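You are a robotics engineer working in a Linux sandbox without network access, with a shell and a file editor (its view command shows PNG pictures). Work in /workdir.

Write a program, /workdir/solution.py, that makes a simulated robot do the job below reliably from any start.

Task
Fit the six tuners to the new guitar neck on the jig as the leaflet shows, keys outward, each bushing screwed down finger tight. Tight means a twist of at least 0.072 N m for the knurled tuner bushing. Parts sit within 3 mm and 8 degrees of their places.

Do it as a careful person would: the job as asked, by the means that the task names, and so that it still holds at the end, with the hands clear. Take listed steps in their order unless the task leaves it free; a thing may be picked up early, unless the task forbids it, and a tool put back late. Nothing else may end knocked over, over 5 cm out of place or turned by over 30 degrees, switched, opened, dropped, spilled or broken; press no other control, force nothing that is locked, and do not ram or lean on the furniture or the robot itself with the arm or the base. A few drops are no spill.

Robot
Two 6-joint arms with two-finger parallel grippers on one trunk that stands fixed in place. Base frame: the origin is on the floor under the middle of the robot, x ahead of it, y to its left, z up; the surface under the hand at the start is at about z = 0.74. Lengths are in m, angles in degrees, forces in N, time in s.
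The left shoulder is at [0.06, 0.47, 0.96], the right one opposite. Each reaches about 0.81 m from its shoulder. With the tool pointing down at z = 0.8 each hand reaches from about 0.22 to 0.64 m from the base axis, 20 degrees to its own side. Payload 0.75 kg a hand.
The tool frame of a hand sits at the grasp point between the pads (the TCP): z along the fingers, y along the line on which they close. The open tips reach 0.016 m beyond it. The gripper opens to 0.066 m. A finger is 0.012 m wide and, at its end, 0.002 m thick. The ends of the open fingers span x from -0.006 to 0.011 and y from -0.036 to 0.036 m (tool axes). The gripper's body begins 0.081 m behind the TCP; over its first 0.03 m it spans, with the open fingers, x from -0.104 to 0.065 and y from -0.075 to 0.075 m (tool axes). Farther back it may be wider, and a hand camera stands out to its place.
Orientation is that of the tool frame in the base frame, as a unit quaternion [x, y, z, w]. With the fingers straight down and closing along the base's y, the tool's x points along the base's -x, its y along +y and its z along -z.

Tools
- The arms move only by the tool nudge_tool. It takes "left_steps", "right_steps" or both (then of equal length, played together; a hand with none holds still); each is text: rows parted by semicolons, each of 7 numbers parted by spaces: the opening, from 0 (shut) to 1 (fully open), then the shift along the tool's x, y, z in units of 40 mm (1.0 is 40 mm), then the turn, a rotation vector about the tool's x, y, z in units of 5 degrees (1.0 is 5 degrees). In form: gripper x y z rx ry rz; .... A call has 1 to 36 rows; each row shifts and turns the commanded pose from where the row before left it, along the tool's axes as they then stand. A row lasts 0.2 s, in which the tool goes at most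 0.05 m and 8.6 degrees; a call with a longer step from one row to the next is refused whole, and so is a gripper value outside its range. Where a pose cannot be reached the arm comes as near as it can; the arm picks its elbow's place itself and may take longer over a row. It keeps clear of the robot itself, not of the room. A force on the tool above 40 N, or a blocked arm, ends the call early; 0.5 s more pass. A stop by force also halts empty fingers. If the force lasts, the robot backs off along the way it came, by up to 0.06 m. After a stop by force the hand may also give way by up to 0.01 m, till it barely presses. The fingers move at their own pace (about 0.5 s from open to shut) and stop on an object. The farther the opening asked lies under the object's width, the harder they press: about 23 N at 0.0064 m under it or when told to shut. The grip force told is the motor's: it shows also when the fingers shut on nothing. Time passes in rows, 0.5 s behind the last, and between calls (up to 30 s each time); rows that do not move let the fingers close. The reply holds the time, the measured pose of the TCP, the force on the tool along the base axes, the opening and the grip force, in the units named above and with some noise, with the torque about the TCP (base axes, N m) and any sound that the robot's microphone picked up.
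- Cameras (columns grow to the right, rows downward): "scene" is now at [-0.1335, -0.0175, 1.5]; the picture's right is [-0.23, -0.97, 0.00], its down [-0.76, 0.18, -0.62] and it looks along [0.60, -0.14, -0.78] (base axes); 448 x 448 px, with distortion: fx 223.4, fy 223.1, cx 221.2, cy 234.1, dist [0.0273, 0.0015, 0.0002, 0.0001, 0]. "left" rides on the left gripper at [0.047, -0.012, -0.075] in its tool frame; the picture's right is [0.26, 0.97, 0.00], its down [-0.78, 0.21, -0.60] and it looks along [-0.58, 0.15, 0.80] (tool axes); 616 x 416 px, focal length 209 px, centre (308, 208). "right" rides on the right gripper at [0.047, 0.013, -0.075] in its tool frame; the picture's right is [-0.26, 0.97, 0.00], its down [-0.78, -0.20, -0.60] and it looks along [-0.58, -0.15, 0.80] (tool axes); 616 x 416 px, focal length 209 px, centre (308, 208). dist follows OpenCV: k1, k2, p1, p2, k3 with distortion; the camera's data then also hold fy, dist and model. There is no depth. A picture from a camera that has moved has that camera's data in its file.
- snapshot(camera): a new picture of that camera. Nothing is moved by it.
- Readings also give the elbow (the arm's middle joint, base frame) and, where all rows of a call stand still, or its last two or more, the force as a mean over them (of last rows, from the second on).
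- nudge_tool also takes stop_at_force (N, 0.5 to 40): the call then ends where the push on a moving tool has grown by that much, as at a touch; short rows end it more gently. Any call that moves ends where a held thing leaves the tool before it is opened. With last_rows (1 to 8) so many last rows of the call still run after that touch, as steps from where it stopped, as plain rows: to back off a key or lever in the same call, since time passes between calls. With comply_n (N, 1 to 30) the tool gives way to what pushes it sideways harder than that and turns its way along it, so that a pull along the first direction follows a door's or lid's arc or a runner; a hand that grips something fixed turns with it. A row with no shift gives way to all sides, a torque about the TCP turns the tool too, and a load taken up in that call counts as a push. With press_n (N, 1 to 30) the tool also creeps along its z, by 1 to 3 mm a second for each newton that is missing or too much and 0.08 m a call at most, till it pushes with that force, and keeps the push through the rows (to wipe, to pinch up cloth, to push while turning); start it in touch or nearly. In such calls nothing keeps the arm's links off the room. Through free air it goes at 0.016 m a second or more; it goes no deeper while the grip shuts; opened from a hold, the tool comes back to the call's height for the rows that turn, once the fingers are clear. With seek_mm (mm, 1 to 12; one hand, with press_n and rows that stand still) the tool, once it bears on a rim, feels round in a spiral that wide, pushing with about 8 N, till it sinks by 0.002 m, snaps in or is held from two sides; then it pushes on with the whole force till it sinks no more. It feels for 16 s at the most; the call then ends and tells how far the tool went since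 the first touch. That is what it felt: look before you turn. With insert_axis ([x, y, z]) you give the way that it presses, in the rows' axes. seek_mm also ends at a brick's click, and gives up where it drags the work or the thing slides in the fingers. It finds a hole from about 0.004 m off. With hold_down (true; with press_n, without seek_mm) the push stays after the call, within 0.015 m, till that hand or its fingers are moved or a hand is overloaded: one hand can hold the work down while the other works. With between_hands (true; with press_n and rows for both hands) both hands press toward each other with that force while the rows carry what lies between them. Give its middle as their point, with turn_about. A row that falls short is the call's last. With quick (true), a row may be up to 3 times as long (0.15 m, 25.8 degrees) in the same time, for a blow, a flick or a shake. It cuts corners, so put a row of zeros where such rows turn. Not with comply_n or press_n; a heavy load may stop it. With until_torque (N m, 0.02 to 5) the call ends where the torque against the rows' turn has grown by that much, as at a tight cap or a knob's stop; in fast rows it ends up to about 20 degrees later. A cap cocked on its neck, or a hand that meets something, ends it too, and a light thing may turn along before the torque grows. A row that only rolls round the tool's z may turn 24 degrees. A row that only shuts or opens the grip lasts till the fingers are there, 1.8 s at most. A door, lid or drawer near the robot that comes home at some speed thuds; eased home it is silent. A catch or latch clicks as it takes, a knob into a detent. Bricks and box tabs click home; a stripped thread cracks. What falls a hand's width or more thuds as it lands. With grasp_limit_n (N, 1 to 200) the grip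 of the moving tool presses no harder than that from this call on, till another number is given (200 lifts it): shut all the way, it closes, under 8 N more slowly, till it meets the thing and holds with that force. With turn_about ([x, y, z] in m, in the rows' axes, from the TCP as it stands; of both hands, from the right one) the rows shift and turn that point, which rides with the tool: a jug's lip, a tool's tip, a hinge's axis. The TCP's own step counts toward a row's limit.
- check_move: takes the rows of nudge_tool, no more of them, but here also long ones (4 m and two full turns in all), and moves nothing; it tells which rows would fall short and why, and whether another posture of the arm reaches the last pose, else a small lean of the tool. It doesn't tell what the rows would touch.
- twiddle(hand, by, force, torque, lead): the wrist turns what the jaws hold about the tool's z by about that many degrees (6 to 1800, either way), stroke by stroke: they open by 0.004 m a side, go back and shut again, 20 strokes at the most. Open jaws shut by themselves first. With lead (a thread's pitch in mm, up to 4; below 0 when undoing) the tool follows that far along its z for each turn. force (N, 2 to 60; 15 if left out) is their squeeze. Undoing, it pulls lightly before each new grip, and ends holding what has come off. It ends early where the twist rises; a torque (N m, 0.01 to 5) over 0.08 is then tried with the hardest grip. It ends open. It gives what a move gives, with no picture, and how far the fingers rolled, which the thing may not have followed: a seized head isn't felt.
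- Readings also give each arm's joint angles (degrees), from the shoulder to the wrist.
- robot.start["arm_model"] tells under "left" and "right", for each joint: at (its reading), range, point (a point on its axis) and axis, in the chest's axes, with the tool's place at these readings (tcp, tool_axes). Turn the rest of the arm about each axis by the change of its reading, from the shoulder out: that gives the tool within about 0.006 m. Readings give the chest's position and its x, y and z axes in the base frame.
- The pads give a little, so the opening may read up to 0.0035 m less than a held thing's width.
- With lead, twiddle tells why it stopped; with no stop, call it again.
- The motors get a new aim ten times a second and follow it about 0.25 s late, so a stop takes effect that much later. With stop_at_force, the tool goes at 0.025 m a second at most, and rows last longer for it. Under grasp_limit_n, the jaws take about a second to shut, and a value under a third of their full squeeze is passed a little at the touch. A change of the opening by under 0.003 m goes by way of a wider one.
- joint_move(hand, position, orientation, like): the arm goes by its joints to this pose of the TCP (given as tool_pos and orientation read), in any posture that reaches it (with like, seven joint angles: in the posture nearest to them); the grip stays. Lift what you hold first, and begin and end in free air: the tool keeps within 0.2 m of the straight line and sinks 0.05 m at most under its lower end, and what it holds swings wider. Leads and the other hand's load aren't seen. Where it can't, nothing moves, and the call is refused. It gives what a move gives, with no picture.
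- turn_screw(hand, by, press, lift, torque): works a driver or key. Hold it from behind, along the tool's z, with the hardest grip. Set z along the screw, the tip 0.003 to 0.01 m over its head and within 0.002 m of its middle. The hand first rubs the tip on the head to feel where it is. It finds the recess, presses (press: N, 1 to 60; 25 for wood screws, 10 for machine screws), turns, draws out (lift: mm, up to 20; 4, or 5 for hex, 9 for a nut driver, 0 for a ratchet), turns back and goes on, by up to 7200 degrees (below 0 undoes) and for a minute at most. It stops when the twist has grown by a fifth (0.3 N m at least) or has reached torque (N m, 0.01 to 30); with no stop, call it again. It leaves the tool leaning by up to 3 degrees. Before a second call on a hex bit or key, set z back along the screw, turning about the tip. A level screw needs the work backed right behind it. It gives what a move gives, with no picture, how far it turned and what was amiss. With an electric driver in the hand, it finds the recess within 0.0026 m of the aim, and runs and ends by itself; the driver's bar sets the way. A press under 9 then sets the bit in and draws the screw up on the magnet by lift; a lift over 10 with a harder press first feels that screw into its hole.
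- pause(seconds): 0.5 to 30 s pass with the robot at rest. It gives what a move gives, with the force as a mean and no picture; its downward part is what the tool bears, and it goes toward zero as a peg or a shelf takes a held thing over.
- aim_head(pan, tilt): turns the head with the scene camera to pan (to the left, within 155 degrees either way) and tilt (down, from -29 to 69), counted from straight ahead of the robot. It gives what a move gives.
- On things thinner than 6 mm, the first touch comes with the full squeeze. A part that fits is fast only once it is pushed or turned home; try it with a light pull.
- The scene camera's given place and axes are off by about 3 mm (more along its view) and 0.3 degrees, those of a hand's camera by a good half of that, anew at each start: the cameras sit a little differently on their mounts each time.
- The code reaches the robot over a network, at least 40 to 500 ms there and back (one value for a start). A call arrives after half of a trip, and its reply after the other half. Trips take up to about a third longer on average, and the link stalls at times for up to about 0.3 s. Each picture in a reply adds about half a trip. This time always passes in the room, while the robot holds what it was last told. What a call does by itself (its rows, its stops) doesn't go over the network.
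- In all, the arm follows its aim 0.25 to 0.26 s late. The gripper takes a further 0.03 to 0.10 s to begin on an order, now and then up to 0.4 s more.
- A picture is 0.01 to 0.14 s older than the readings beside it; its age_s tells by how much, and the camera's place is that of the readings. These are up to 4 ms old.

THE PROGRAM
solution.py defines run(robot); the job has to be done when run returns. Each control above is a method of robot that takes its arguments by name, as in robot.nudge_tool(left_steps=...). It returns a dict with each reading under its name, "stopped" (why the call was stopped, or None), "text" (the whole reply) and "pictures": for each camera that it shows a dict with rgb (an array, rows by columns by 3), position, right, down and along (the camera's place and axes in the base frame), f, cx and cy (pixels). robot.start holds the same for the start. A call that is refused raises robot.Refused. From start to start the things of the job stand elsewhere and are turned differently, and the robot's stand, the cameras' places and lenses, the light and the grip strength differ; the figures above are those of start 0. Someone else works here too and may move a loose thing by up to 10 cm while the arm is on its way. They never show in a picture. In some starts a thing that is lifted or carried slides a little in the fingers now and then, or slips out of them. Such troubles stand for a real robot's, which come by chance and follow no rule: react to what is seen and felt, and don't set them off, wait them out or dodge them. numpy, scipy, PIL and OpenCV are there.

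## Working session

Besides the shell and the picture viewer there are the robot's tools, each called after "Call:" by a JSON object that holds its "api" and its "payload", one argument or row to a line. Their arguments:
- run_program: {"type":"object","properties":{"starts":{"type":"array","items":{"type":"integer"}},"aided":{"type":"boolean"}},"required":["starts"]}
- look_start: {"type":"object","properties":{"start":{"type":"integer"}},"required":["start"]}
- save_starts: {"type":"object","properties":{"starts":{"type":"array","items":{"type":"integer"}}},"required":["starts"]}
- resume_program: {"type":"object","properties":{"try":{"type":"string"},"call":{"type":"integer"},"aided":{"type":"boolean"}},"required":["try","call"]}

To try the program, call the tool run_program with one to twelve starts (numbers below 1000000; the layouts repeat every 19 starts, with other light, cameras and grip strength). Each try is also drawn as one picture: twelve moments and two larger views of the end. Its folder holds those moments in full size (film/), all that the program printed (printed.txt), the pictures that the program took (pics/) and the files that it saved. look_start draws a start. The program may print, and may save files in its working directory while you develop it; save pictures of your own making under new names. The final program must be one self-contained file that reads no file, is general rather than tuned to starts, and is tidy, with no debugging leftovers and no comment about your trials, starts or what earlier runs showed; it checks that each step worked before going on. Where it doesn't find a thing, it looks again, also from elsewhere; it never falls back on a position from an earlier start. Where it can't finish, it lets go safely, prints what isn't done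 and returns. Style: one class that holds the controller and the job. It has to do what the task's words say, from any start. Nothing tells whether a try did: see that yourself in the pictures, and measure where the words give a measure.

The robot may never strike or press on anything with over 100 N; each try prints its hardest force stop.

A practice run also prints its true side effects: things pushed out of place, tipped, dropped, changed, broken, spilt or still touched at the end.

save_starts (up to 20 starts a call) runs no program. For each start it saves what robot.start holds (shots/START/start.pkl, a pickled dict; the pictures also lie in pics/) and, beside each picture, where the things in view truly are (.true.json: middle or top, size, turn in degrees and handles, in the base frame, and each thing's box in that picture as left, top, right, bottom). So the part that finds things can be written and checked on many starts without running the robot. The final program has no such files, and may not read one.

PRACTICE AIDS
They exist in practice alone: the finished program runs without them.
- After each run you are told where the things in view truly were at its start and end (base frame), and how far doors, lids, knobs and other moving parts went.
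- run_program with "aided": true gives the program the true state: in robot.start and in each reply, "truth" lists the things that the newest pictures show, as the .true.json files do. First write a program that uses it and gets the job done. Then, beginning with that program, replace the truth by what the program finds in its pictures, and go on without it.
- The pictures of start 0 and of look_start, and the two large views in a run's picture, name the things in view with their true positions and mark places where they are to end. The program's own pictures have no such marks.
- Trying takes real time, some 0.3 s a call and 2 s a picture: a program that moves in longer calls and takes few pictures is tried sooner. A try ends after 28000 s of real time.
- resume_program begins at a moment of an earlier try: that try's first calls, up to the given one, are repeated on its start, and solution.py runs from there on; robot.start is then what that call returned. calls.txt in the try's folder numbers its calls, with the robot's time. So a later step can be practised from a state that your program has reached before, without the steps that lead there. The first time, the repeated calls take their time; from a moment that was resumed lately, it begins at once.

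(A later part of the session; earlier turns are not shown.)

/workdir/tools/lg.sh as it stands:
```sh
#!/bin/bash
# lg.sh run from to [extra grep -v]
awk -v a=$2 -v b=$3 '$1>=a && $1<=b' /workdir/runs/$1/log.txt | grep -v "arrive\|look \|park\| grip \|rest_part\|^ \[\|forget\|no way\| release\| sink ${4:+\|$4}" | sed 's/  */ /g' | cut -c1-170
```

```bash
cd /workdir; tools/lg.sh 020_start42 0 9999 "route\|measure" | cut -c1-200 | head -70
```

```text
 249 493 302 lay_neck
 249 493 302 take_neck
 261 509 324 carry_neck [591 32 767]/180
 267 516 334 align_neck 39 0.0015
 285 534 353 sink_neck 22
 288 537 357 align_neck 14 0.001
 306 555 387 sink_neck -3
 311 563 396 check_neck
 315 575 404 NECK [ 0.07 0.61 1.02 0.36 0.62 -0.18] [0.595, -0.237, 0.781] yaw -90.0 tilt 0 z [0.767, 0.795]
 315 575 404 CHECKPOINT neck call 315
 315 575 404 fit_one bushing 1
 315 575 405 pick bushing@[426 110 740]/0 leg(right n1 c2.5 [611 -16 809]/46) [616 -11 786]/180
 317 585 411 sight right bushing@[427 110 740]/0 -> 0.001104 [427 110 740]/180 truth [0.428, 0.111, 0.748] yaw 43.0 tilt 0 z [0.74, 0.755]
 328 597 418 insert right [612 -14 810]/46 1
 340 613 434 seated bushing@[615 -11 786]/0 view31 -> [616 -11 781]/180 fit 0.86 (0.3 0.2 2.4 | -0.1 0.4 -0.0) truth [0.618, -0.01, 0.789] yaw -3.0 tilt 0 z [0.782, 0.797
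 340 613 434 CHECKPOINT bush call 340
 340 613 434 screw_down bushing@[615 -11 786]/0
 340 613 434 stroke_arc -> [right map] 40 deg, lean 48
 342 615 436 seated bushing@[615 -11 786]/0 view32 -> [616 -11 782]/180 fit 0.84 (0.1 0.2 2.5 | 0.0 0.3 0.0) truth [0.618, -0.01, 0.789] yaw -3.0 tilt 0 z [0.782, 0.797]
 348 627 446 stroke right -> [0.6997 False] deg 40 tq [0.29, -0.05, 0.11] F [-14.4, -16.0, 5.7] w 14.0/18 start [0.5 0.5 0. ] end [ 0.8 -0.8 -0.3]
 353 636 455 stroke right -> [0.7042 False] deg 40 tq [0.29, -0.09, 0.12] F [-13.5, -13.8, 5.3] w 14.2/19 start [ 0.9 0.2 -0.6] end [ 0.8 -0.8 -0.7]
 358 646 464 stroke right -> [0.6984 False] deg 40 tq [0.2, -0.06, 0.1] F [-14.2, -14.6, 5.2] w 13.8/20 start [ 0.8 0.8 -0.9] end [ 0.8 -0.9 -0.6]
 363 656 474 stroke right -> [0.7017 False] deg 40 tq [0.3, -0.04, 0.13] F [-14.9, -16.4, 6.1] w 13.7/19 start [ 0.4 0.4 -0.4] end [ 1.4 -0.3 -0.2]
 368 666 487 stroke right -> [0.6986 False] deg 40 tq [0.36, -0.1, 0.14] F [-14.2, -16.5, 5.4] w 14.1/18 start [ 0.5 0.8 -0.2] end [ 1.6 -0.5 -0.3]
 373 676 497 stroke right -> [0.7038 False] deg 40 tq [0.32, -0.07, 0.09] F [-14.0, -14.6, 4.9] w 14.2/18 start [0.9 0.9 0.3] end [ 1.5 -0.4 0.4]
 378 685 508 stroke right -> [0.7025 False] deg 40 tq [0.34, -0.04, 0.09] F [-12.9, -14.8, 4.5] w 14.3/19 start [ 0.7 0.6 -0.1] end [ 1.2 -0.4 -0. ]
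 380 686 510 seated bushing@[615 -11 786]/0 view33 -> [616 -11 781]/180 fit 0.88 (0.2 0.1 2.3 | 0.1 0.0 0.0) truth [0.618, -0.01, 0.789] yaw 81.0 tilt 0 z [0.781, 0.796]
 386 698 524 stroke right -> [0.7007 False] deg 40 tq [0.27, -0.06, 0.1] F [-13.4, -14.4, 5.0] w 14.0/18 start [0.8 1.2 0.7] end [1.1 0.5 0.9]
 391 707 535 stroke right -> [0.6967 False] deg 40 tq [0.33, -0.1, 0.09] F [-12.6, -13.5, 4.2] w 13.9/19 start [1.4 1.7 2.3] end [2. 0.3 2.6]
 396 716 549 stroke right -> [0.6975 False] deg 40 tq [0.33, -0.07, 0.17] F [-9.2, -10.1, 2.9] w 14.1/19 start [ 0.7 0.9 -0.2] end [0.9 0.1 0.2]
 401 726 563 stroke right -> [0.7009 False] deg 40 tq [0.18, -0.22, 0.22] F [-14.0, -15.9, 5.5] w 13.7/19 start [1.1 1.2 1.2] end [1. 0.4 1.5]
 406 735 575 stroke right -> [0.7003 False] deg 40 tq [0.35, -0.08, 0.12] F [-12.4, -12.9, 4.4] w 13.7/20 start [0.8 1. 0.2] end [ 1. -0.2 0.5]
 411 746 588 stroke right -> [0.7019 False] deg 40 tq [0.26, -0.07, 0.11] F [-12.6, -15.4, 4.2] w 13.7/19 start [ 0.7 0.7 -0.5] end [ 0.5 -0.1 -0.3]
 416 756 603 stroke right -> [0.7046 False] deg 40 tq [0.28, -0.05, 0.11] F [-13.6, -14.7, 5.0] w 14.0/18 start [ 0.5 -0.1 0.1] end [ 0.8 0. -0. ]
 418 757 606 seated bushing@[615 -11 786]/0 view34 -> [616 -11 780]/180 fit 0.75 (0.2 0.2 1.5 | -0.0 0.2 0.0) truth [0.618, -0.01, 0.788] yaw 166.0 tilt 0 z [0.78, 0.795]
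 424 769 621 stroke right -> [0.7011 False] deg 40 tq [0.27, -0.11, 0.07] F [-12.5, -14.1, 4.9] w 14.4/18 start [0.8 1.3 1. ] end [ 1.2 -0. 1.4]
 429 779 634 stroke right -> [0.7002 False] deg 40 tq [0.22, -0.03, 0.1] F [-12.9, -13.7, 4.4] w 14.1/18 start [0.5 1.2 0.2] end [0.9 0.1 0.5]
 434 788 646 stroke right -> [0.6994 False] deg 40 tq [0.31, -0.04, 0.1] F [-12.9, -15.0, 5.0] w 13.9/19 start [0.8 1.2 0.4] end [ 1.5 -0.2 0.7]
 439 797 659 stroke right -> [0.7053 False] deg 40 tq [0.3, -0.09, 0.12] F [-13.3, -14.5, 5.3] w 14.2/18 start [0.6 1.2 1. ] end [1.5 0. 1. ]
 444 807 671 stroke right -> [0.6955 False] deg 40 tq [0.32, -0.1, 0.16] F [-13.8, -14.9, 5.4] w 13.9/19 start [0.6 0.4 0.2] end [ 0.9 -0.1 0.6]
 449 816 682 stroke right -> [0.6981 False] deg 40 tq [0.27, -0.08, 0.11] F [-11.3, -13.6, 4.6] w 13.9/19 start [0.6 1.3 0. ] end [ 0.9 -0.5 0.6]
 454 826 693 stroke right -> [0.6956 False] deg 40 tq [0.29, -0.06, 0.14] F [-14.4, -15.1, 4.2] w 13.8/20 start [ 0.9 0.7 -0.9] end [ 0.8 0.2 -0.7]
 456 827 695 seated bushing@[615 -11 786]/0 view35 -> [616 -11 780]/180 fit 0.81 (0.1 0.3 0.6 | -0.1 0.1 0.0) truth [0.618, -0.01, 0.787] yaw -109.0 tilt 0 z [0.78, 0.795
 462 839 711 stroke right -> [0.7027 False] deg 40 tq [0.25, -0.07, 0.11] F [-13.6, -14.2, 5.8] w 14.2/19 start [0.6 0.6 0.1] end [0.7 0.1 0.2]
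 467 848 724 stroke right -> [0.6954 False] deg 40 tq [0.28, -0.12, 0.11] F [-12.6, -14.2, 4.3] w 14.2/18 start [ 0.8 0.8 -0.3] end [ 0.5 -0.1 0.1]
 472 858 738 stroke right -> [0.6972 False] deg 40 tq [0.21, -0.11, 0.12] F [-14.0, -14.3, 5.6] w 14.3/18 start [ 0.1 0.9 -0. ] end [ 0.7 0.3 -0.1]
 477 868 753 stroke right -> [0.6987 False] deg 40 tq [0.34, -0.1, 0.1] F [-11.6, -13.9, 3.1] w 14.1/19 start [0.8 1.1 0.3] end [ 0. -0.4 0.7]
 482 877 768 stroke right -> [0.7024 False] deg 40 tq [0.12, 0.08, -0.01] F [-6.8, -8.7, 4.1] w 14.1/19 start [0.2 0.7 0.9] end [0.8 0.1 1.1]
 487 887 782 stroke right -> [0.6971 False] deg 40 tq [0.33, -0.09, 0.18] F [-9.5, -12.0, 3.4] w 13.6/20 start [0.6 0.9 1. ] end [1.3 0.3 0.9]
 492 898 795 stroke right -> [0.694 False] deg 40 tq [0.33, -0.07, 0.23] F [-13.7, -16.8, 6.6] w 14.2/20 start [1. 1. 0.3] end [0.8 0. 0.4]
 494 899 798 seated bushing@[615 -11 786]/0 view36 -> [616 -11 779]/180 fit 0.74 (0.2 0.2 -0.1 | -0.1 0.3 0.0) truth [0.618, -0.01, 0.786] yaw -10.0 tilt 0 z [0.779, 0.79
 500 912 813 stroke right -> [0.6937 False] deg 40 tq [0.16, -0.14, 0.18] F [-11.7, -12.4, 4.6] w 14.5/20 start [ 0.3 0.3 -0.7] end [ 0.4 0.3 -0.8]
 505 921 823 stroke right -> [0.6933 False] deg 40 tq [0.33, -0.06, 0.14] F [-14.2, -15.0, 5.1] w 14.2/18 start [ 0.3 0.7 -0.5] end [-0.1 0.1 -0.5]
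 510 931 834 stroke right -> [0.6946 False] deg 40 tq [0.27, -0.04, 0.13] F [-15.8, -16.5, 6.5] w 14.3/18 start [ 0.2 0.6 -0.3] end [ 0.1 0.1 -0.6]
 515 940 844 stroke right -> [0.6934 False] deg 40 tq [0.29, -0.05, 0.18] F [-14.4, -15.8, 6.9] w 14.1/19 start [0.8 1.8 1.3] end [0.7 0.2 0.6]
 520 950 855 stroke right -> [0.6969 False] deg 40 tq [0.37, -0.1, 0.2] F [-13.0, -15.4, 3.9] w 14.0/18 start [-0.1 0.4 -0.6] end [-0. 0.1 -0.4]
 525 960 867 stroke right -> [0.6941 False] deg 40 tq [0.35, -0.07, 0.25] F [-14.7, -15.9, 5.0] w 14.1/18 start [ 0.2 0.8 -0. ] end [-0.1 0.3 0. ]
 530 970 880 stroke right -> [0.6961 False] deg 40 tq [0.31, -0.08, 0.17] F [-14.1, -17.4, 4.8] w 14.4/17 start [0.4 1.6 0.4] end [0.2 0.1 0. ]
 532 971 884 seated bushing@[615 -11 786]/0 view37 -> [616 -11 779]/180 fit 0.73 (0.2 0.3 -0.2 | -0.2 0.3 0.0) truth [0.618, -0.01, 0.786] yaw -16.0 tilt 0 z [0.779, 0.79
 538 984 900 stroke right -> [0.6953 False] deg 40 tq [0.27, -0.14, 0.22] F [-12.9, -15.0, 5.3] w 13.9/18 start [0.9 1.6 1.9] end [1. 0.9 1.2]
 543 994 917 stroke right -> [0.6983 False] deg 40 tq [0.33, -0.13, 0.13] F [-12.1, -15.1, 4.5] w 14.2/18 start [0.5 0.8 0.6] end [0.8 0.3 0.3]
 548 1004 931 stroke right -> [0.6889 False] deg 39 tq [0.25, -0.04, 0.2] F [-14.5, -16.4, 5.9] w 14.2/18 start [1.1 0.5 0.4] end [0.5 0. 0.2]
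 553 1014 945 stroke right -> [0.6997 False] deg 40 tq [0.3, -0.06, 0.17] F [-15.8, -16.1, 6.3] w 13.9/20 start [0.8 0.9 0.5] end [0.6 0.3 0.6]
 558 1024 962 stroke right -> [0.6964 False] deg 40 tq [0.31, -0.06, 0.17] F [-15.6, -16.2, 6.3] w 14.1/18 start [0.7 1.3 0.1] end [0.2 0.3 0.4]
 563 1034 976 stroke right -> [0.6975 False] deg 40 tq [0.3, -0.07, 0.14] F [-11.3, -13.4, 5.7] w 13.9/18 start [1. 1.1 1.5] end [1.3 0.4 1. ]
 568 1043 992 stroke right -> [0.697 False] deg 40 tq [0.3, -0.07, 0.14] F [-14.8, -15.9, 7.2] w 14.2/18 start [0.9 1.2 0.4] end [ 0.5 0.4 -0. ]
 570 1045 995 seated bushing@[615 -11 786]/0 view38 -> [617 -11 779]/180 fit 0.76 (0.3 0.2 -0.0 | -0.1 -0.0 0.0) truth [0.618, -0.01, 0.786] yaw -18.0 tilt 0 z [0.779, 0.
 576 1057 1010 stroke right -> [0.6927 False] deg 40 tq [0.29, -0.05, 0.19] F [-13.0, -15.9, 4.6] w 14.3/18 start [ 0.4 0.9 -0.4] end [-0.4 0.1 -0.6]
 581 1067 1023 stroke right -> [0.6955 False] deg 40 tq [0.26, -0.06, 0.17] F [-13.7, -15.8, 4.4] w 14.0/18 start [ 0.3 0.4 -0.2] end [-0.3 -0.3 -0.4]
 586 1077 1036 stroke right -> [0.6926 False] deg 40 tq [0.23, -0.09, 0.18] F [-15.9, -16.5, 6.6] w 14.1/18 start [0.1 1. 0.6] end [0.2 0.1 0. ]
```

```bash
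cd /workdir && grep -v "arrive\|park\| grip \|route\|measure" runs/021_start39/log.txt | sed 's/  */ /g' | cut -c1-190 | head -75
```

```text
 289 500 291 lay_neck
 289 500 291 take_neck
 292 504 297 look 1 left f0.95 j0.82 n0.74 0.3s
 294 509 301 look 2 right f0.86 b0.93 j0.83 n0.74 0.3s
 296 512 302 sink right 0.013
 300 515 306 look 3 right b0.95 j0.83 n0.78 1.0s
 301 515 308 look 4 left f0.89 j0.81 n0.86 0.2s
 301 515 308 carry_neck [542 -15 767]/180
 303 518 310 look 5 right b0.94 j0.86 n0.82 0.7s
 304 518 312 look 6 left f0.89 j0.81 n0.88 0.2s
 306 522 315 look 7 right j0.83 n0.85 0.8s
 307 522 317 look 8 left f0.94 n0.75 j0.76 0.6s
 307 522 317 align_neck 39 0.0015
 312 527 322 look 9 right j0.89 n0.84 0.2s
 313 527 323 look 10 left f0.95 n0.73 j0.99 0.3s
 313 527 323 sink_neck 22
 313 527 323 sink right 0.01588
 315 529 326 look 11 right j0.85 n0.86 0.6s
 316 529 327 look 12 left f0.94 n0.71 j0.99 0.3s
 316 529 327 align_neck 39 0.0015
 319 532 331 look 13 right j0.81 n0.82 0.8s
 320 532 332 look 14 left f0.95 n0.77 j0.99 0.3s
 320 532 332 sink_neck 22
 320 532 332 sink right 0.01607
 322 534 335 look 15 right j0.78 n0.81 0.8s
 323 534 337 look 16 left f0.95 n0.72 j0.95 0.3s
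 323 534 337 align_neck 39 0.0015
 328 540 343 look 17 right j0.92 n0.82 0.6s
 329 540 345 look 18 left f0.94 n0.76 j0.99 0.3s
 329 540 345 sink_neck 22
 329 540 345 sink right 0.01592
 331 542 348 look 19 right j0.83 b0.92 n0.79 0.9s
 332 542 350 look 20 left f0.94 n0.74 j0.99 0.2s
 332 542 350 align_neck 39 0.0015
 337 547 357 look 21 right j0.83 n0.79 0.7s
 338 547 359 look 22 left f0.94 n0.76 j0.98 0.2s
 338 547 359 sink_neck 22
 338 547 359 sink right 0.01572
 340 549 361 look 23 right j0.80 n0.27 0.7s
 341 549 364 look 24 left f0.93 j0.99 n0.59 0.7s
 342 549 366 look 25 right j0.77 n0.80 0.6s
 343 549 367 look 26 left f0.92 n0.71 j0.96 0.3s
 343 549 367 MISHAP lay_neck the neck does not go over the posts
 343 549 367 return_neck
 351 562 378 sink right 0.012
 354 566 382 find_neck
 359 578 393 look 28 right f0.89 n0.84 j0.85 b0.99 0.6s
 361 582 398 look 29 right f0.90 j0.75 n0.77 b1.00 1.1s
 363 587 403 look 30 right f0.96 n0.74 j0.99 0.7s
 363 587 403 lay_neck
 363 587 403 take_neck
 366 594 408 look 31 left f0.96 j0.84 n0.89 0.3s
 368 598 412 look 32 right f0.92 b0.89 j0.88 n0.80 0.3s
 372 603 415 sink right 0.013
 376 606 419 look 33 right j0.87 b0.94 n0.79 0.7s
 377 606 421 look 34 left f0.88 j0.82 n0.88 0.3s
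 377 606 421 carry_neck [543 -15 767]/180
 379 608 424 look 35 right j0.87 b0.93 n0.83 0.8s
 380 608 425 look 36 left f0.87 j0.82 n0.90 0.2s
 382 612 429 look 37 right j0.92 n0.84 0.9s
 383 612 431 look 38 left f0.93 n0.71 j0.89 0.3s
 383 612 431 align_neck 39 0.0015
 388 618 436 look 39 right j0.95 n0.81 0.3s
 389 618 437 look 40 left f0.95 n0.74 j0.94 0.3s
 389 618 437 sink_neck 22
 389 618 437 sink right 0.01622
 391 619 440 look 41 right j0.87 n0.81 0.7s
 392 619 441 look 42 left f0.94 j0.97 n0.74 0.2s
 392 619 441 align_neck 14 0.001
 395 623 445 look 43 right j0.96 n0.78 0.2s
 396 623 446 look 44 left f0.93 j0.95 n0.72 0.3s
 399 626 451 look 45 right j0.87 n0.78 0.7s
 400 626 452 look 46 left f0.93 j0.97 n0.73 0.3s
 405 631 459 look 47 right j0.89 n0.76 0.6s
 406 631 460 look 48 left f0.92 j0.93 n0.73 0.3s
```

```bash
cd /workdir; wc -l src/*.py; ls runs | tail -30
```

```text
   277 src/a_base.py
   328 src/b_shapes.py
   288 src/c_vision.py
   256 src/d_sense.py
   155 src/e_move.py
    90 src/f_parts.py
   178 src/g_plan.py
   440 src/h_job.py
  2012 total
014_start7
015_start7
016_start7
017_start7
018_start19
018_start22
018_start24
018_start25
018_start27
018_start28
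018_start29
018_start30
018_start32
018_start34
018_start35
018_start36
019_start38
019_start39
019_start40
019_start41
019_start42
019_start43
019_start44
019_start46
019_start47
019_start49
019_start52
019_start54
020_start42
021_start39
```

```bash
cd /workdir; cat src/h_job.py
```

```text
    # ------------------------------------------------------------ searching

    def get_bearings(self):
        """Finds the jig, the board and the neck, and calibrates both arms on them."""
        for hand in HANDS:
            self.jump(hand, backward(hand, frame(leaning(0, 0), SHOULDER[hand] + PARKING)))
            self.arms[hand].parked = True
        self.find_landmarks()
        self.forget(self.pose("board")[:3, 3])
        for hand, name, spot, reach, heading in FIRST_LOOKS:
            self.stand = self.pose("neck")
            self.look_at(carry(self.pose(name), np.r_[spot, 10] * MM), reach, hands=[hand], heading=heading * DEG)

    def forget(self, near):
        """Begins the search anew, from a place outward."""
        odd, seen = np.zeros((2,) + SEARCH_GRID.shape[:2])
        self.search = Record(odd=odd, seen=seen, near=near, leads=[], spots=[])

    def ground(self):
        """A grid of points just over the surfaces on which parts may lie."""
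        points = carry(self.pose("jig"), SEARCH_GRID)
        points[..., 2] = self.terrain(parts=False)[cells(points)] + 7 * MM
        return points

    def scan(self, view):
        """Adds what stands out in a view to the search, leaving out the things that are known."""
        known, neck, points = view.hidden.copy(), 0 * view.hidden, self.ground()
        for body, pose in self.things():
            paint(known, view, [item for item in body.blocks + body.patches if np.ptp(item.corners, axis=0).max() < 38 * MM],
                  pose, 1, grow=2)
        paint(neck, view, SHAPES["neck"].blocks, self.pose("neck"), 1)
        odd, seen = oddness(view, points, known)
        seen *= shows(view, project(view, points), neck) | (points[..., 2] > TABLE + 45 * MM)
        self.search.odd += odd * seen
        self.search.seen += seen

    def follow_lead(self):
        """Inspects the place that stands out most, or else looks where it has not; tells whether either is left."""
        search, points = self.search, self.ground()
        known = [carry(self.place_of(part), item.corners.mean(0)) for part in self.parts for item in SHAPES[part.kind].blocks]
        likely = np.interp(points[..., 2] - TABLE, [0.03, 0.045, 0.065, 0.066], [1, 0.5, 0.5, 0])
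        scores = cv2.GaussianBlur(search.odd / (search.seen + 5) * likely, (0, 0), 3) * clear_of(points, known + search.leads, 15 * MM)
        blind = points[(cv2.blur(search.seen, (15, 15)) < 5) & (likely > 0) & clear_of(points, search.spots, 40 * MM)]
        if scores.max() > (0.24 if len(blind) else 0.12):
            search.leads.append(points.reshape(-1, 3)[scores.argmax()])
            self.inspect(search.leads[-1])
        elif len(blind):
            search.spots.append(blind[distance(blind, search.near).argmin()])
            self.look_at(search.spots[-1], 0.24, self.generator.normal(size=3) * 0.2 - UP)
        else:
            return False
        return True

    def inspect(self, point):
        """Looks at a place closely from two sides, and notes the part that lies there."""
        view = self.look_at(point, 0.13)
        views = [view, self.look_at(point, 0.13, unit((point - SHOULDER[view.camera]) * (1, 1, 0)) - UP, [view.camera])]
        for view in views:
            self.screen(view, point)
        pose, fit, kind = max(((*self.recognise(views, kind, point), kind) for kind in SURE_FIT), key=SECOND)
        middles = [carry(self.place_of(part), MIDDLE[part.kind]) for part in self.parts]
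        if fit > SURE_FIT[kind] and all(distance(carry(pose, MIDDLE[kind]), middle) > 10 * MM for middle in middles):
            self.parts.append(Record(kind=kind, pose=pose, seat=self.seat_at(kind, pose), tight=False))

    def seat_at(self, kind, pose):
        """The seat, if any, in which a part sits when it has this pose."""
        for seat in range(len(POCKETS)):
            place = self.seat_pose(kind, seat)
            step = step_to(place if kind == "tuner" else spun_like(place, pose), pose)
            if np.hypot(*step[:2]) < 3 * MM and step[2] < SEAT_SLACK[kind] and np.linalg.norm(step[3:]) < 8 * DEG:
                return seat
        return None

    def find_parts(self, *kinds):
        """Searches till six parts of these kinds are known, going over the table twice at most."""
        rounds = 0
        while rounds < 2 and any(sum(part.kind == kind for part in self.parts) < len(POCKETS) for kind in kinds):
            try:
                if not self.follow_lead():
                    self.forget(self.search.near)
                    rounds += 1
            except Mishap as mishap:
                self.complain(mishap)

    def lose(self, part):
        """Gives up what is known of a part and looks again where it was."""
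        place = carry(self.place_of(part), MIDDLE[part.kind])
        self.parts = [other for other in self.parts if other is not part]
        for arm in self.arms.values():
            arm.held = None if arm.held is part else arm.held
        self.forget(place)

    # ------------------------------------------------------------ handling the small parts

    def hover(self, hand, tool):
        """A pose back from a grasp, from which the camera sees the part between the open fingers."""
        tools = shifted(tool, 25 * MM * (UP - tool[:3, 2]) + np.arange(0, 0.1, 0.005)[:, None] * UP)
        return tools[np.isfinite(self.tightness(hand, shifted(tools, -5 * MM * UP), FULL_OPENING, self.terrain())).argmax()]

    def sight(self, hand, part):
        """Measures a loose part anew from where the hand is, and tells how far that has moved it."""
        view, before = self.look(hand), part.pose
        self.screen(view, before[:3, 3], part)
        pose, fit = self.rest_part([view], part.kind, before, self.terrain(parts=False))
        if fit < SURE_FIT[part.kind]:
            self.lose(part)
            raise Mishap(f"a {part.kind} is not where it was")
        part.pose = spun_like(pose, before) if part.kind == "bushing" else pose
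        return distance(*(carry(pose, SHAPES[part.kind].corners) for pose in (before, part.pose))).max()

    def pick(self, part, leg, goal):
        """Takes a part from where it lies, and tells with which hand."""
        for _ in range(3):
            self.travel(leg.hand, self.hover(leg.hand, part.pose @ leg.grasp), FULL_OPENING)
            if self.sight(leg.hand, part) < 4 * MM:
                break
            leg = self.route(part, goal)
        hand, tool, width = leg.hand, part.pose @ leg.grasp, PINCH_WIDTH[part.kind]
        self.grip(hand, width + GRIP_MARGIN)
        self.settle(hand, shifted(tool, 9 * MM * upward(tool)), 0.9 * MM)
        self.sink(hand, (self.tool(hand) - tool)[:3, 3] @ upward(tool) - 1.2 * MM)
        self.grip(hand, 0, grasp_limit_n=200)
        part.grip, self.arms[hand].held = inverse(self.tool(hand)) @ part.pose, part
        if abs(self.reply[hand + "_width"] - width) > 3 * MM:
            self.release(hand)
            self.lose(part)
            raise Mishap(f"the fingers missed a {part.kind}")
        self.rise(hand, 22 * MM)
        self.check_grip(hand, 2)
        return hand

    def check_grip(self, hand, doubt):
        """Makes sure by touch and by sight that a part is held, and measures how."""
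        self.check_hold(hand)
        view = self.look(hand)
        if all(self.measure_grip(hand, view, doubt * factor) < PART_FIT for factor in (1, 2.5, 4)):
            raise Mishap(f"the {self.arms[hand].held.kind} does not sit in the fingers as it should")

    def release(self, hand):
        part, opening = self.arms[hand].held, self.reply[hand + "_width"] + GRIP_MARGIN
        part.pose, self.arms[hand].held = self.place_of(part), None
        self.grip(hand, opening)
        self.rise(hand, 30 * MM)

    def lower(self, hand, floor):
        """Sets down what a hand holds, from just over a floor, and lets go."""
        part, tool = self.arms[hand].held, self.tool(hand)
        gap = min(clearance(part.kind, self.place_of(part), floor), self.lowest(hand, tool) - floor[cells(tool[:3, 3])])
        self.arrive(hand, shifted(tool, (4 * MM - gap) * UP))
        self.sink(hand, self.tool(hand)[2, 3] - tool[2, 3] + gap + 1 * MM)
        self.release(hand)

    def set_down(self, hand, leg):
        """Leaves a part at a stop on its way, to take it again in another grasp."""
        part = self.arms[hand].held
        self.travel(hand, shifted(leg.tool, 15 * MM * UP))
        self.check_grip(hand, 1)
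        self.lower(hand, self.terrain(part))
        part.pose = shifted(leg.rest, (carry(part.pose, MIDDLE[part.kind]) - carry(leg.rest, MIDDLE[part.kind])) * (1, 1, 0))

    def put_aside(self, hand):
        """Frees a hand after a mishap: what it still holds is set down in a clear place."""
        part = self.arms[hand].held
        if self.holds(hand):
            floor, tool = self.terrain(part), self.tool(hand)
            spots = self.clear_spots(part.kind, floor)
            height = tool[2, 3] - self.lowest(hand, tool) + 20 * MM
            tools = np.array([frame(about(2, angle * DEG) @ tool[:3, :3], spot + height * UP)
                              for spot in spots for angle in range(-90, 91, 30)])
            self.travel(hand, tools[self.strain(hand, tools).argmin()])
            self.lower(hand, floor)
        self.lose(part)

    def choose(self, kind, goal):
        """The loose part that is easiest to bring to a goal, and the first leg of its way."""
        self.find_parts(kind)
        loose = [part for part in self.parts if part.kind == kind and part.seat is None]
        for direct in (True, False):
            options = []
            for part in loose:
                with suppress(Mishap):
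                    options.append((part, self.route(part, goal, direct=direct)))
            best = min(options, key=lambda option: option[1].cost, default=None)
            if best and (best[1].cost < EASY_ROUTE + REGRASP or not direct):
                return best
        for part in loose:
            self.lose(part)
        raise Mishap(f"no {kind} is within reach")

    def fit_one(self, kind, seat):
        """Brings a part one leg nearer to a seat, and into it if the grasp allows."""
        goal = shifted(self.seat_pose(kind, seat), RELEASE_HEIGHT[kind] * UP)
        hand = self.pick(*self.choose(kind, goal), goal)
        part = self.arms[hand].held
        leg = self.route(part, goal, hand)
        if leg.legs > 1:
            self.set_down(hand, leg)
        else:
            self.insert(hand, leg.tool, seat)

    def insert(self, hand, tool, seat):
        """Lowers a tuner into its pocket or a bushing on to its post, trying again where it sits on the rim."""
        part = self.arms[hand].held
        kind = part.kind

        def over(height):
            pose = self.seat_pose(kind, seat)
            return shifted(spun_like(pose, tool @ part.grip) if kind == "bushing" else pose, height * UP) @ inverse(part.grip)

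        def height():
            return (self.place_of(part) - self.seat_pose(kind, seat))[2, 3]

        rim = RIM_HEIGHT[kind]
        self.travel(hand, over(rim + 11 * MM))
        for attempt in range(8):
            self.check_grip(hand, 1)
            aside = np.r_[self.generator.normal(size=2), 0] * 0.15 * MM * max(attempt - 1, 0)
            self.settle(hand, shifted(over(rim + 3.5 * MM), aside), AIM[kind])
            self.sink(hand, height() - rim + 5.5 * MM)
            self.jostle(0.3 * MM)
            self.check_hold(hand)
            self.measure_grip(hand, self.look(hand), 1)
            if height() < rim - 1.6 * MM:
                break
            self.rise(hand, 11 * MM)
        else:
            raise Mishap(f"a {kind} does not go in")
        while height() > RELEASE_HEIGHT[kind] + 2 * MM and attempt < 12:
            self.sink(hand, min(height() - RELEASE_HEIGHT[kind], 7 * MM))
            attempt += 1
        self.release(hand)
        part.seat = seat
        self.grip(hand, FULL_OPENING)
        self.check_seat(part, self.look(hand))

    def seated(self, part, view):
        """The pose in which a view shows a fitted part, if it shows it in its seat."""
        place = self.seat_pose(part.kind, part.seat)
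        self.screen(view, place[:3, 3], part)
        if part.kind == "tuner":
            pose, fit = self.match_part([view], "tuner", shifted(place, MM * UP), looseness((0.6, 0.6, 1.5), (3, 3, 3)))
        else:
            pose, fit = self.match_part([view], "head", shifted(place, 2 * MM * UP), looseness((0.4, 0.4, 3), (0.5, 0.5, 0)))
        self.last_seated = pose, fit
        return pose if fit > PART_FIT and self.seat_at(part.kind, pose) == part.seat else None

    def check_seat(self, part, view):
        """Makes sure that a part sits in its place, from a view or else from two closer ones, and gives its pose."""
        pose, point = self.seated(part, view), carry(self.place_of(part), MIDDLE[part.kind])
        for sight in (-UP, unit(point - SHOULDER[view.camera]) - UP):
            if pose is None:
                pose = self.seated(part, self.look_at(point, 0.13, sight))
        if pose is None:
            self.lose(part)
            raise Mishap(f"a {part.kind} does not sit in its place")
        return pose

    def fit_all(self, kind):
        while True:
            taken = [part.seat for part in self.parts if part.kind == kind]
            free = [seat for seat in range(len(POCKETS)) if seat not in taken]
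            if not free:
                return
            self.attempt(self.fit_one, kind, free[0])

    # ------------------------------------------------------------ the neck

    def neck_errors(self, goal):
        """How far the neck's head and heel are from where a pose puts them."""
        return carry(self.pose("neck"), NECK_ENDS) - carry(goal, NECK_ENDS)

    def watch_neck(self, doubt):
        """Measures with both cameras how the neck lies in the fingers."""
        neck, tool = self.arms["right"].held, self.tool("right")
        pose = tool @ neck.grip
        self.check_hold("right")
        for slide in (doubt, 3 * doubt + 2, 12):
            self.expect("neck", pose, looseness((0.6, slide, slide), (0.5 * slide, 0.5, 0.2), pose[:3, :3], pose[:3, :3] @ NECK_BALANCE))
            if min(self.look(hand).agreement.get("neck", 1) for hand in HANDS[::-1]) > 0.55:
                neck.grip = inverse(self.tool("right")) @ self.pose("neck")
                return
        raise Mishap("the neck is not seen in the fingers")

    def neck_tool(self, pose, height):
        """The pose of the hand that holds the neck at a height over a pose."""
        return shifted(pose, height * MM * UP) @ inverse(self.arms["right"].held.grip)

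    def take_neck(self):
        """Lifts the neck at its point of balance, while the left hand's camera watches the pockets."""
        self.look_at(carry(self.pose("jig"), np.array([0, 215, 45]) * MM), 0.22, np.array([0, -1, -1.2]), ["left"])
        self.arms["left"].watching = True
        grasps = frame(leaning(*lattice((-90, 90), np.arange(-45, 41, 5)).T * DEG), NECK_BALANCE)
        grasp = grasps[sum(self.strain("right", pose @ grasps) for pose in (self.pose("neck"), self.neck_seat())).argmin()]
        self.travel("right", shifted(self.pose("neck") @ grasp, 50 * MM * UP), FULL_OPENING)
        self.doubt("neck", sliding(1, 0.2))
        if self.look("right").agreement.get("neck", 0) < 0.55:
            self.find_neck()
            raise Mishap("the neck is not where it was")
        self.settle("right", shifted(self.pose("neck") @ grasp, 14 * MM * UP), 1 * MM)
        self.sink("right", 13 * MM)
        self.grip("right", 0, grasp_limit_n=200)
        self.arms["right"].held = Record(kind="neck", grip=inverse(self.tool("right")) @ self.pose("neck"))
        self.neck_laid = False
        self.rise("right", 38 * MM)
        self.watch_neck(3)

    def carry_neck(self, goal):
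        """Carries the neck level, just over the posts, to above a pose."""
        now = self.pose("neck")
        level = frame(spun_like(self.stand, now)[:3, :3], np.r_[now[:2, 3], goal[2, 3]])
        for pose in (level, goal):
            self.glide("right", self.neck_tool(pose, 54))
            self.watch_neck(1.5)
        self.arms["right"].arrivals = 0

    def align_neck(self, height, tolerance):
        """Holds the neck at a height over its seat, with head and heel in line with it."""
        for _ in range(4):
            self.settle("right", self.neck_tool(self.neck_seat(), height), 0.7 * MM)
            self.watch_neck(1)
            if distance(self.neck_errors(self.neck_seat())[:, :2], 0).max() < tolerance:
                break

    def sink_neck(self, height):
        """Lowers the neck to a height over its seat, and tells how far above that its head or heel stays."""
        self.sink("right", self.neck_errors(self.neck_seat())[:, 2].mean() - height * MM)
        self.jostle(0.3 * MM)
        self.watch_neck(1)
        return self.neck_errors(self.neck_seat())[:, 2].max() - height * MM

    def let_neck_go(self):
        self.grip("right", FULL_OPENING)
        self.arms["right"].held = None
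        self.rise("right", 50 * MM)

    def lay_neck(self):
        """Lays the neck over the posts, with its heel in the cradle."""
        self.take_neck()
        self.carry_neck(self.neck_seat())
        for _ in range(4):
            self.align_neck(39, 1.5 * MM)
            if self.sink_neck(22) < 5 * MM:
                break
        else:
            raise Mishap("the neck does not go over the posts")
        for _ in range(5):
            self.align_neck(14, 1 * MM)
            if self.sink_neck(-3) < 5 * MM or self.sink_neck(-3) < 5 * MM:
                break
        else:
            raise Mishap("the neck does not go down")
        self.let_neck_go()
        self.check_neck()

    def check_neck(self):
        """Makes sure from both ends that the neck lies in its seat."""
        self.doubt("neck", looseness((1, 1, 1), (0.2, 0.5, 0.2)))
        self.look("left")
        self.arms["left"].watching = False
        self.look_at(carry(self.neck_seat(), NECK_ENDS[1]), 0.18, hands=["right"])
        if distance(self.neck_errors(self.neck_seat()), 0).max() > 3 * MM:
            raise Mishap("the neck does not lie in its seat")
        self.neck_laid = True

    def find_neck(self):
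        """Looks for the neck anew, first with the head's camera."""
        for hand in HANDS:
            self.park(hand)
        self.seek_landmark(self.snapshot("scene"), "neck", shifted(self.stand, (0.07, 0, 0)), (0.08, 0.05), 7 * DEG)
        self.doubt("neck", looseness((8, 8, 10), (2, 6, 1)))
        for spot, reach in (((0, -0.2, 0), 0.36), ((0, -0.05, 0), 0.22), ((0, -0.4, 0), 0.22)):
            self.look_at(carry(self.pose("neck"), spot), reach)

    def return_neck(self):
        """Frees the hand after a mishap: if it still holds the neck, that goes back on its stand."""
        if self.holds("right"):
            self.glide("right", shifted(self.tool("right"), (TABLE + 0.08 - self.pose("neck")[2, 3]) * UP))
            self.glide("right", self.neck_tool(self.stand, 54))
            self.settle("right", self.neck_tool(self.stand, 10), 1 * MM)
            self.sink("right", 12 * MM)
        self.let_neck_go()
        self.find_neck()

    # ------------------------------------------------------------ screwing

    def stroke(self, hand, tools):
        """Turns a bushing through tool poses and lets go; tells how far the hand went and whether the twist stopped it."""
        arm, raised = self.arms[hand], shifted(tools, 7 * MM * UP)
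        nearest = np.argmin([np.linalg.norm(step_to(self.tool(hand), tool)[3:]) for tool in tools])
        self.arrive(hand, tools[0], via=[self.readings_for(hand, tool) for tool in raised[nearest:0:-2]])
        self.grip(hand, 0, grasp_limit_n=SQUEEZE)
        before, gripped, stopped = self.tool(hand), abs(self.reply[hand + "_width"] - PINCH_WIDTH["bushing"]) < 2.5 * MM, None
        if gripped:
            self.follow(hand, [self.readings_for(hand, shifted(tool, -1.5 * MM * UP)) for tool in tools[1:]], until_torque=TIGHT)
            stopped = self.reply["stopped"]
        turned = -step_to(before, self.tool(hand))[5]
        self.last_stroke = dict(self.reply), before, self.tool(hand)
        self.grip(hand, PINCH_WIDTH["bushing"] + GRIP_MARGIN)
        return turned, bool(stopped)

    def screw_down(self, part):
        """Turns a bushing stroke by stroke, till it is down on the neck and resists."""
        hand, arc = self.stroke_arc(part)
        total, resisted = 0, 0
        self.travel(hand, shifted(self.place_of(part) @ arc[len(arc) // 2], 25 * MM * UP), FULL_OPENING)
        while total < 1800 * DEG:
            self.jostle(0.2 * MM)
            pose = self.check_seat(part, self.look(hand))
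            pose, since = frame(self.place_of(part)[:3, :3], pose[:3, 3]), 0
            self.grip(hand, PINCH_WIDTH["bushing"] + GRIP_MARGIN)
            for _ in range(int(300 * DEG / (ARC_STEP * len(arc))) + 1):
                drop = min(THREAD_LENGTH * since / THREAD_TURN, max((pose - self.place_of(part))[2, 3], 0))
                turned, stopped = self.stroke(hand, shifted(pose, -drop * UP) @ arc)
                total, since, resisted = total + turned, since + turned, (resisted + 1) * stopped
            self.rise(hand, 25 * MM)
            if resisted > 2:
                break
        part.tight = True

    # ------------------------------------------------------------ the job

    def complain(self, mishap):
        """Tells of a mishap, and gives up after too many."""
        print(f"Mishap: {mishap}.")
        self.setbacks += 1
        self.patience -= 1
        if self.patience < 0:
            raise Defeat(mishap)

    def attempt(self, step, *arguments):
        """Tries a step; after a mishap, frees the hands so that it can be tried again."""
        try:
            step(*arguments)
            self.setbacks = 0
        except Mishap as mishap:
            self.complain(mishap)
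            for hand in HANDS:
                if self.arms[hand].held:
                    self.attempt(*((self.return_neck,) if self.arms[hand].held.kind == "neck" else (self.put_aside, hand)))
```

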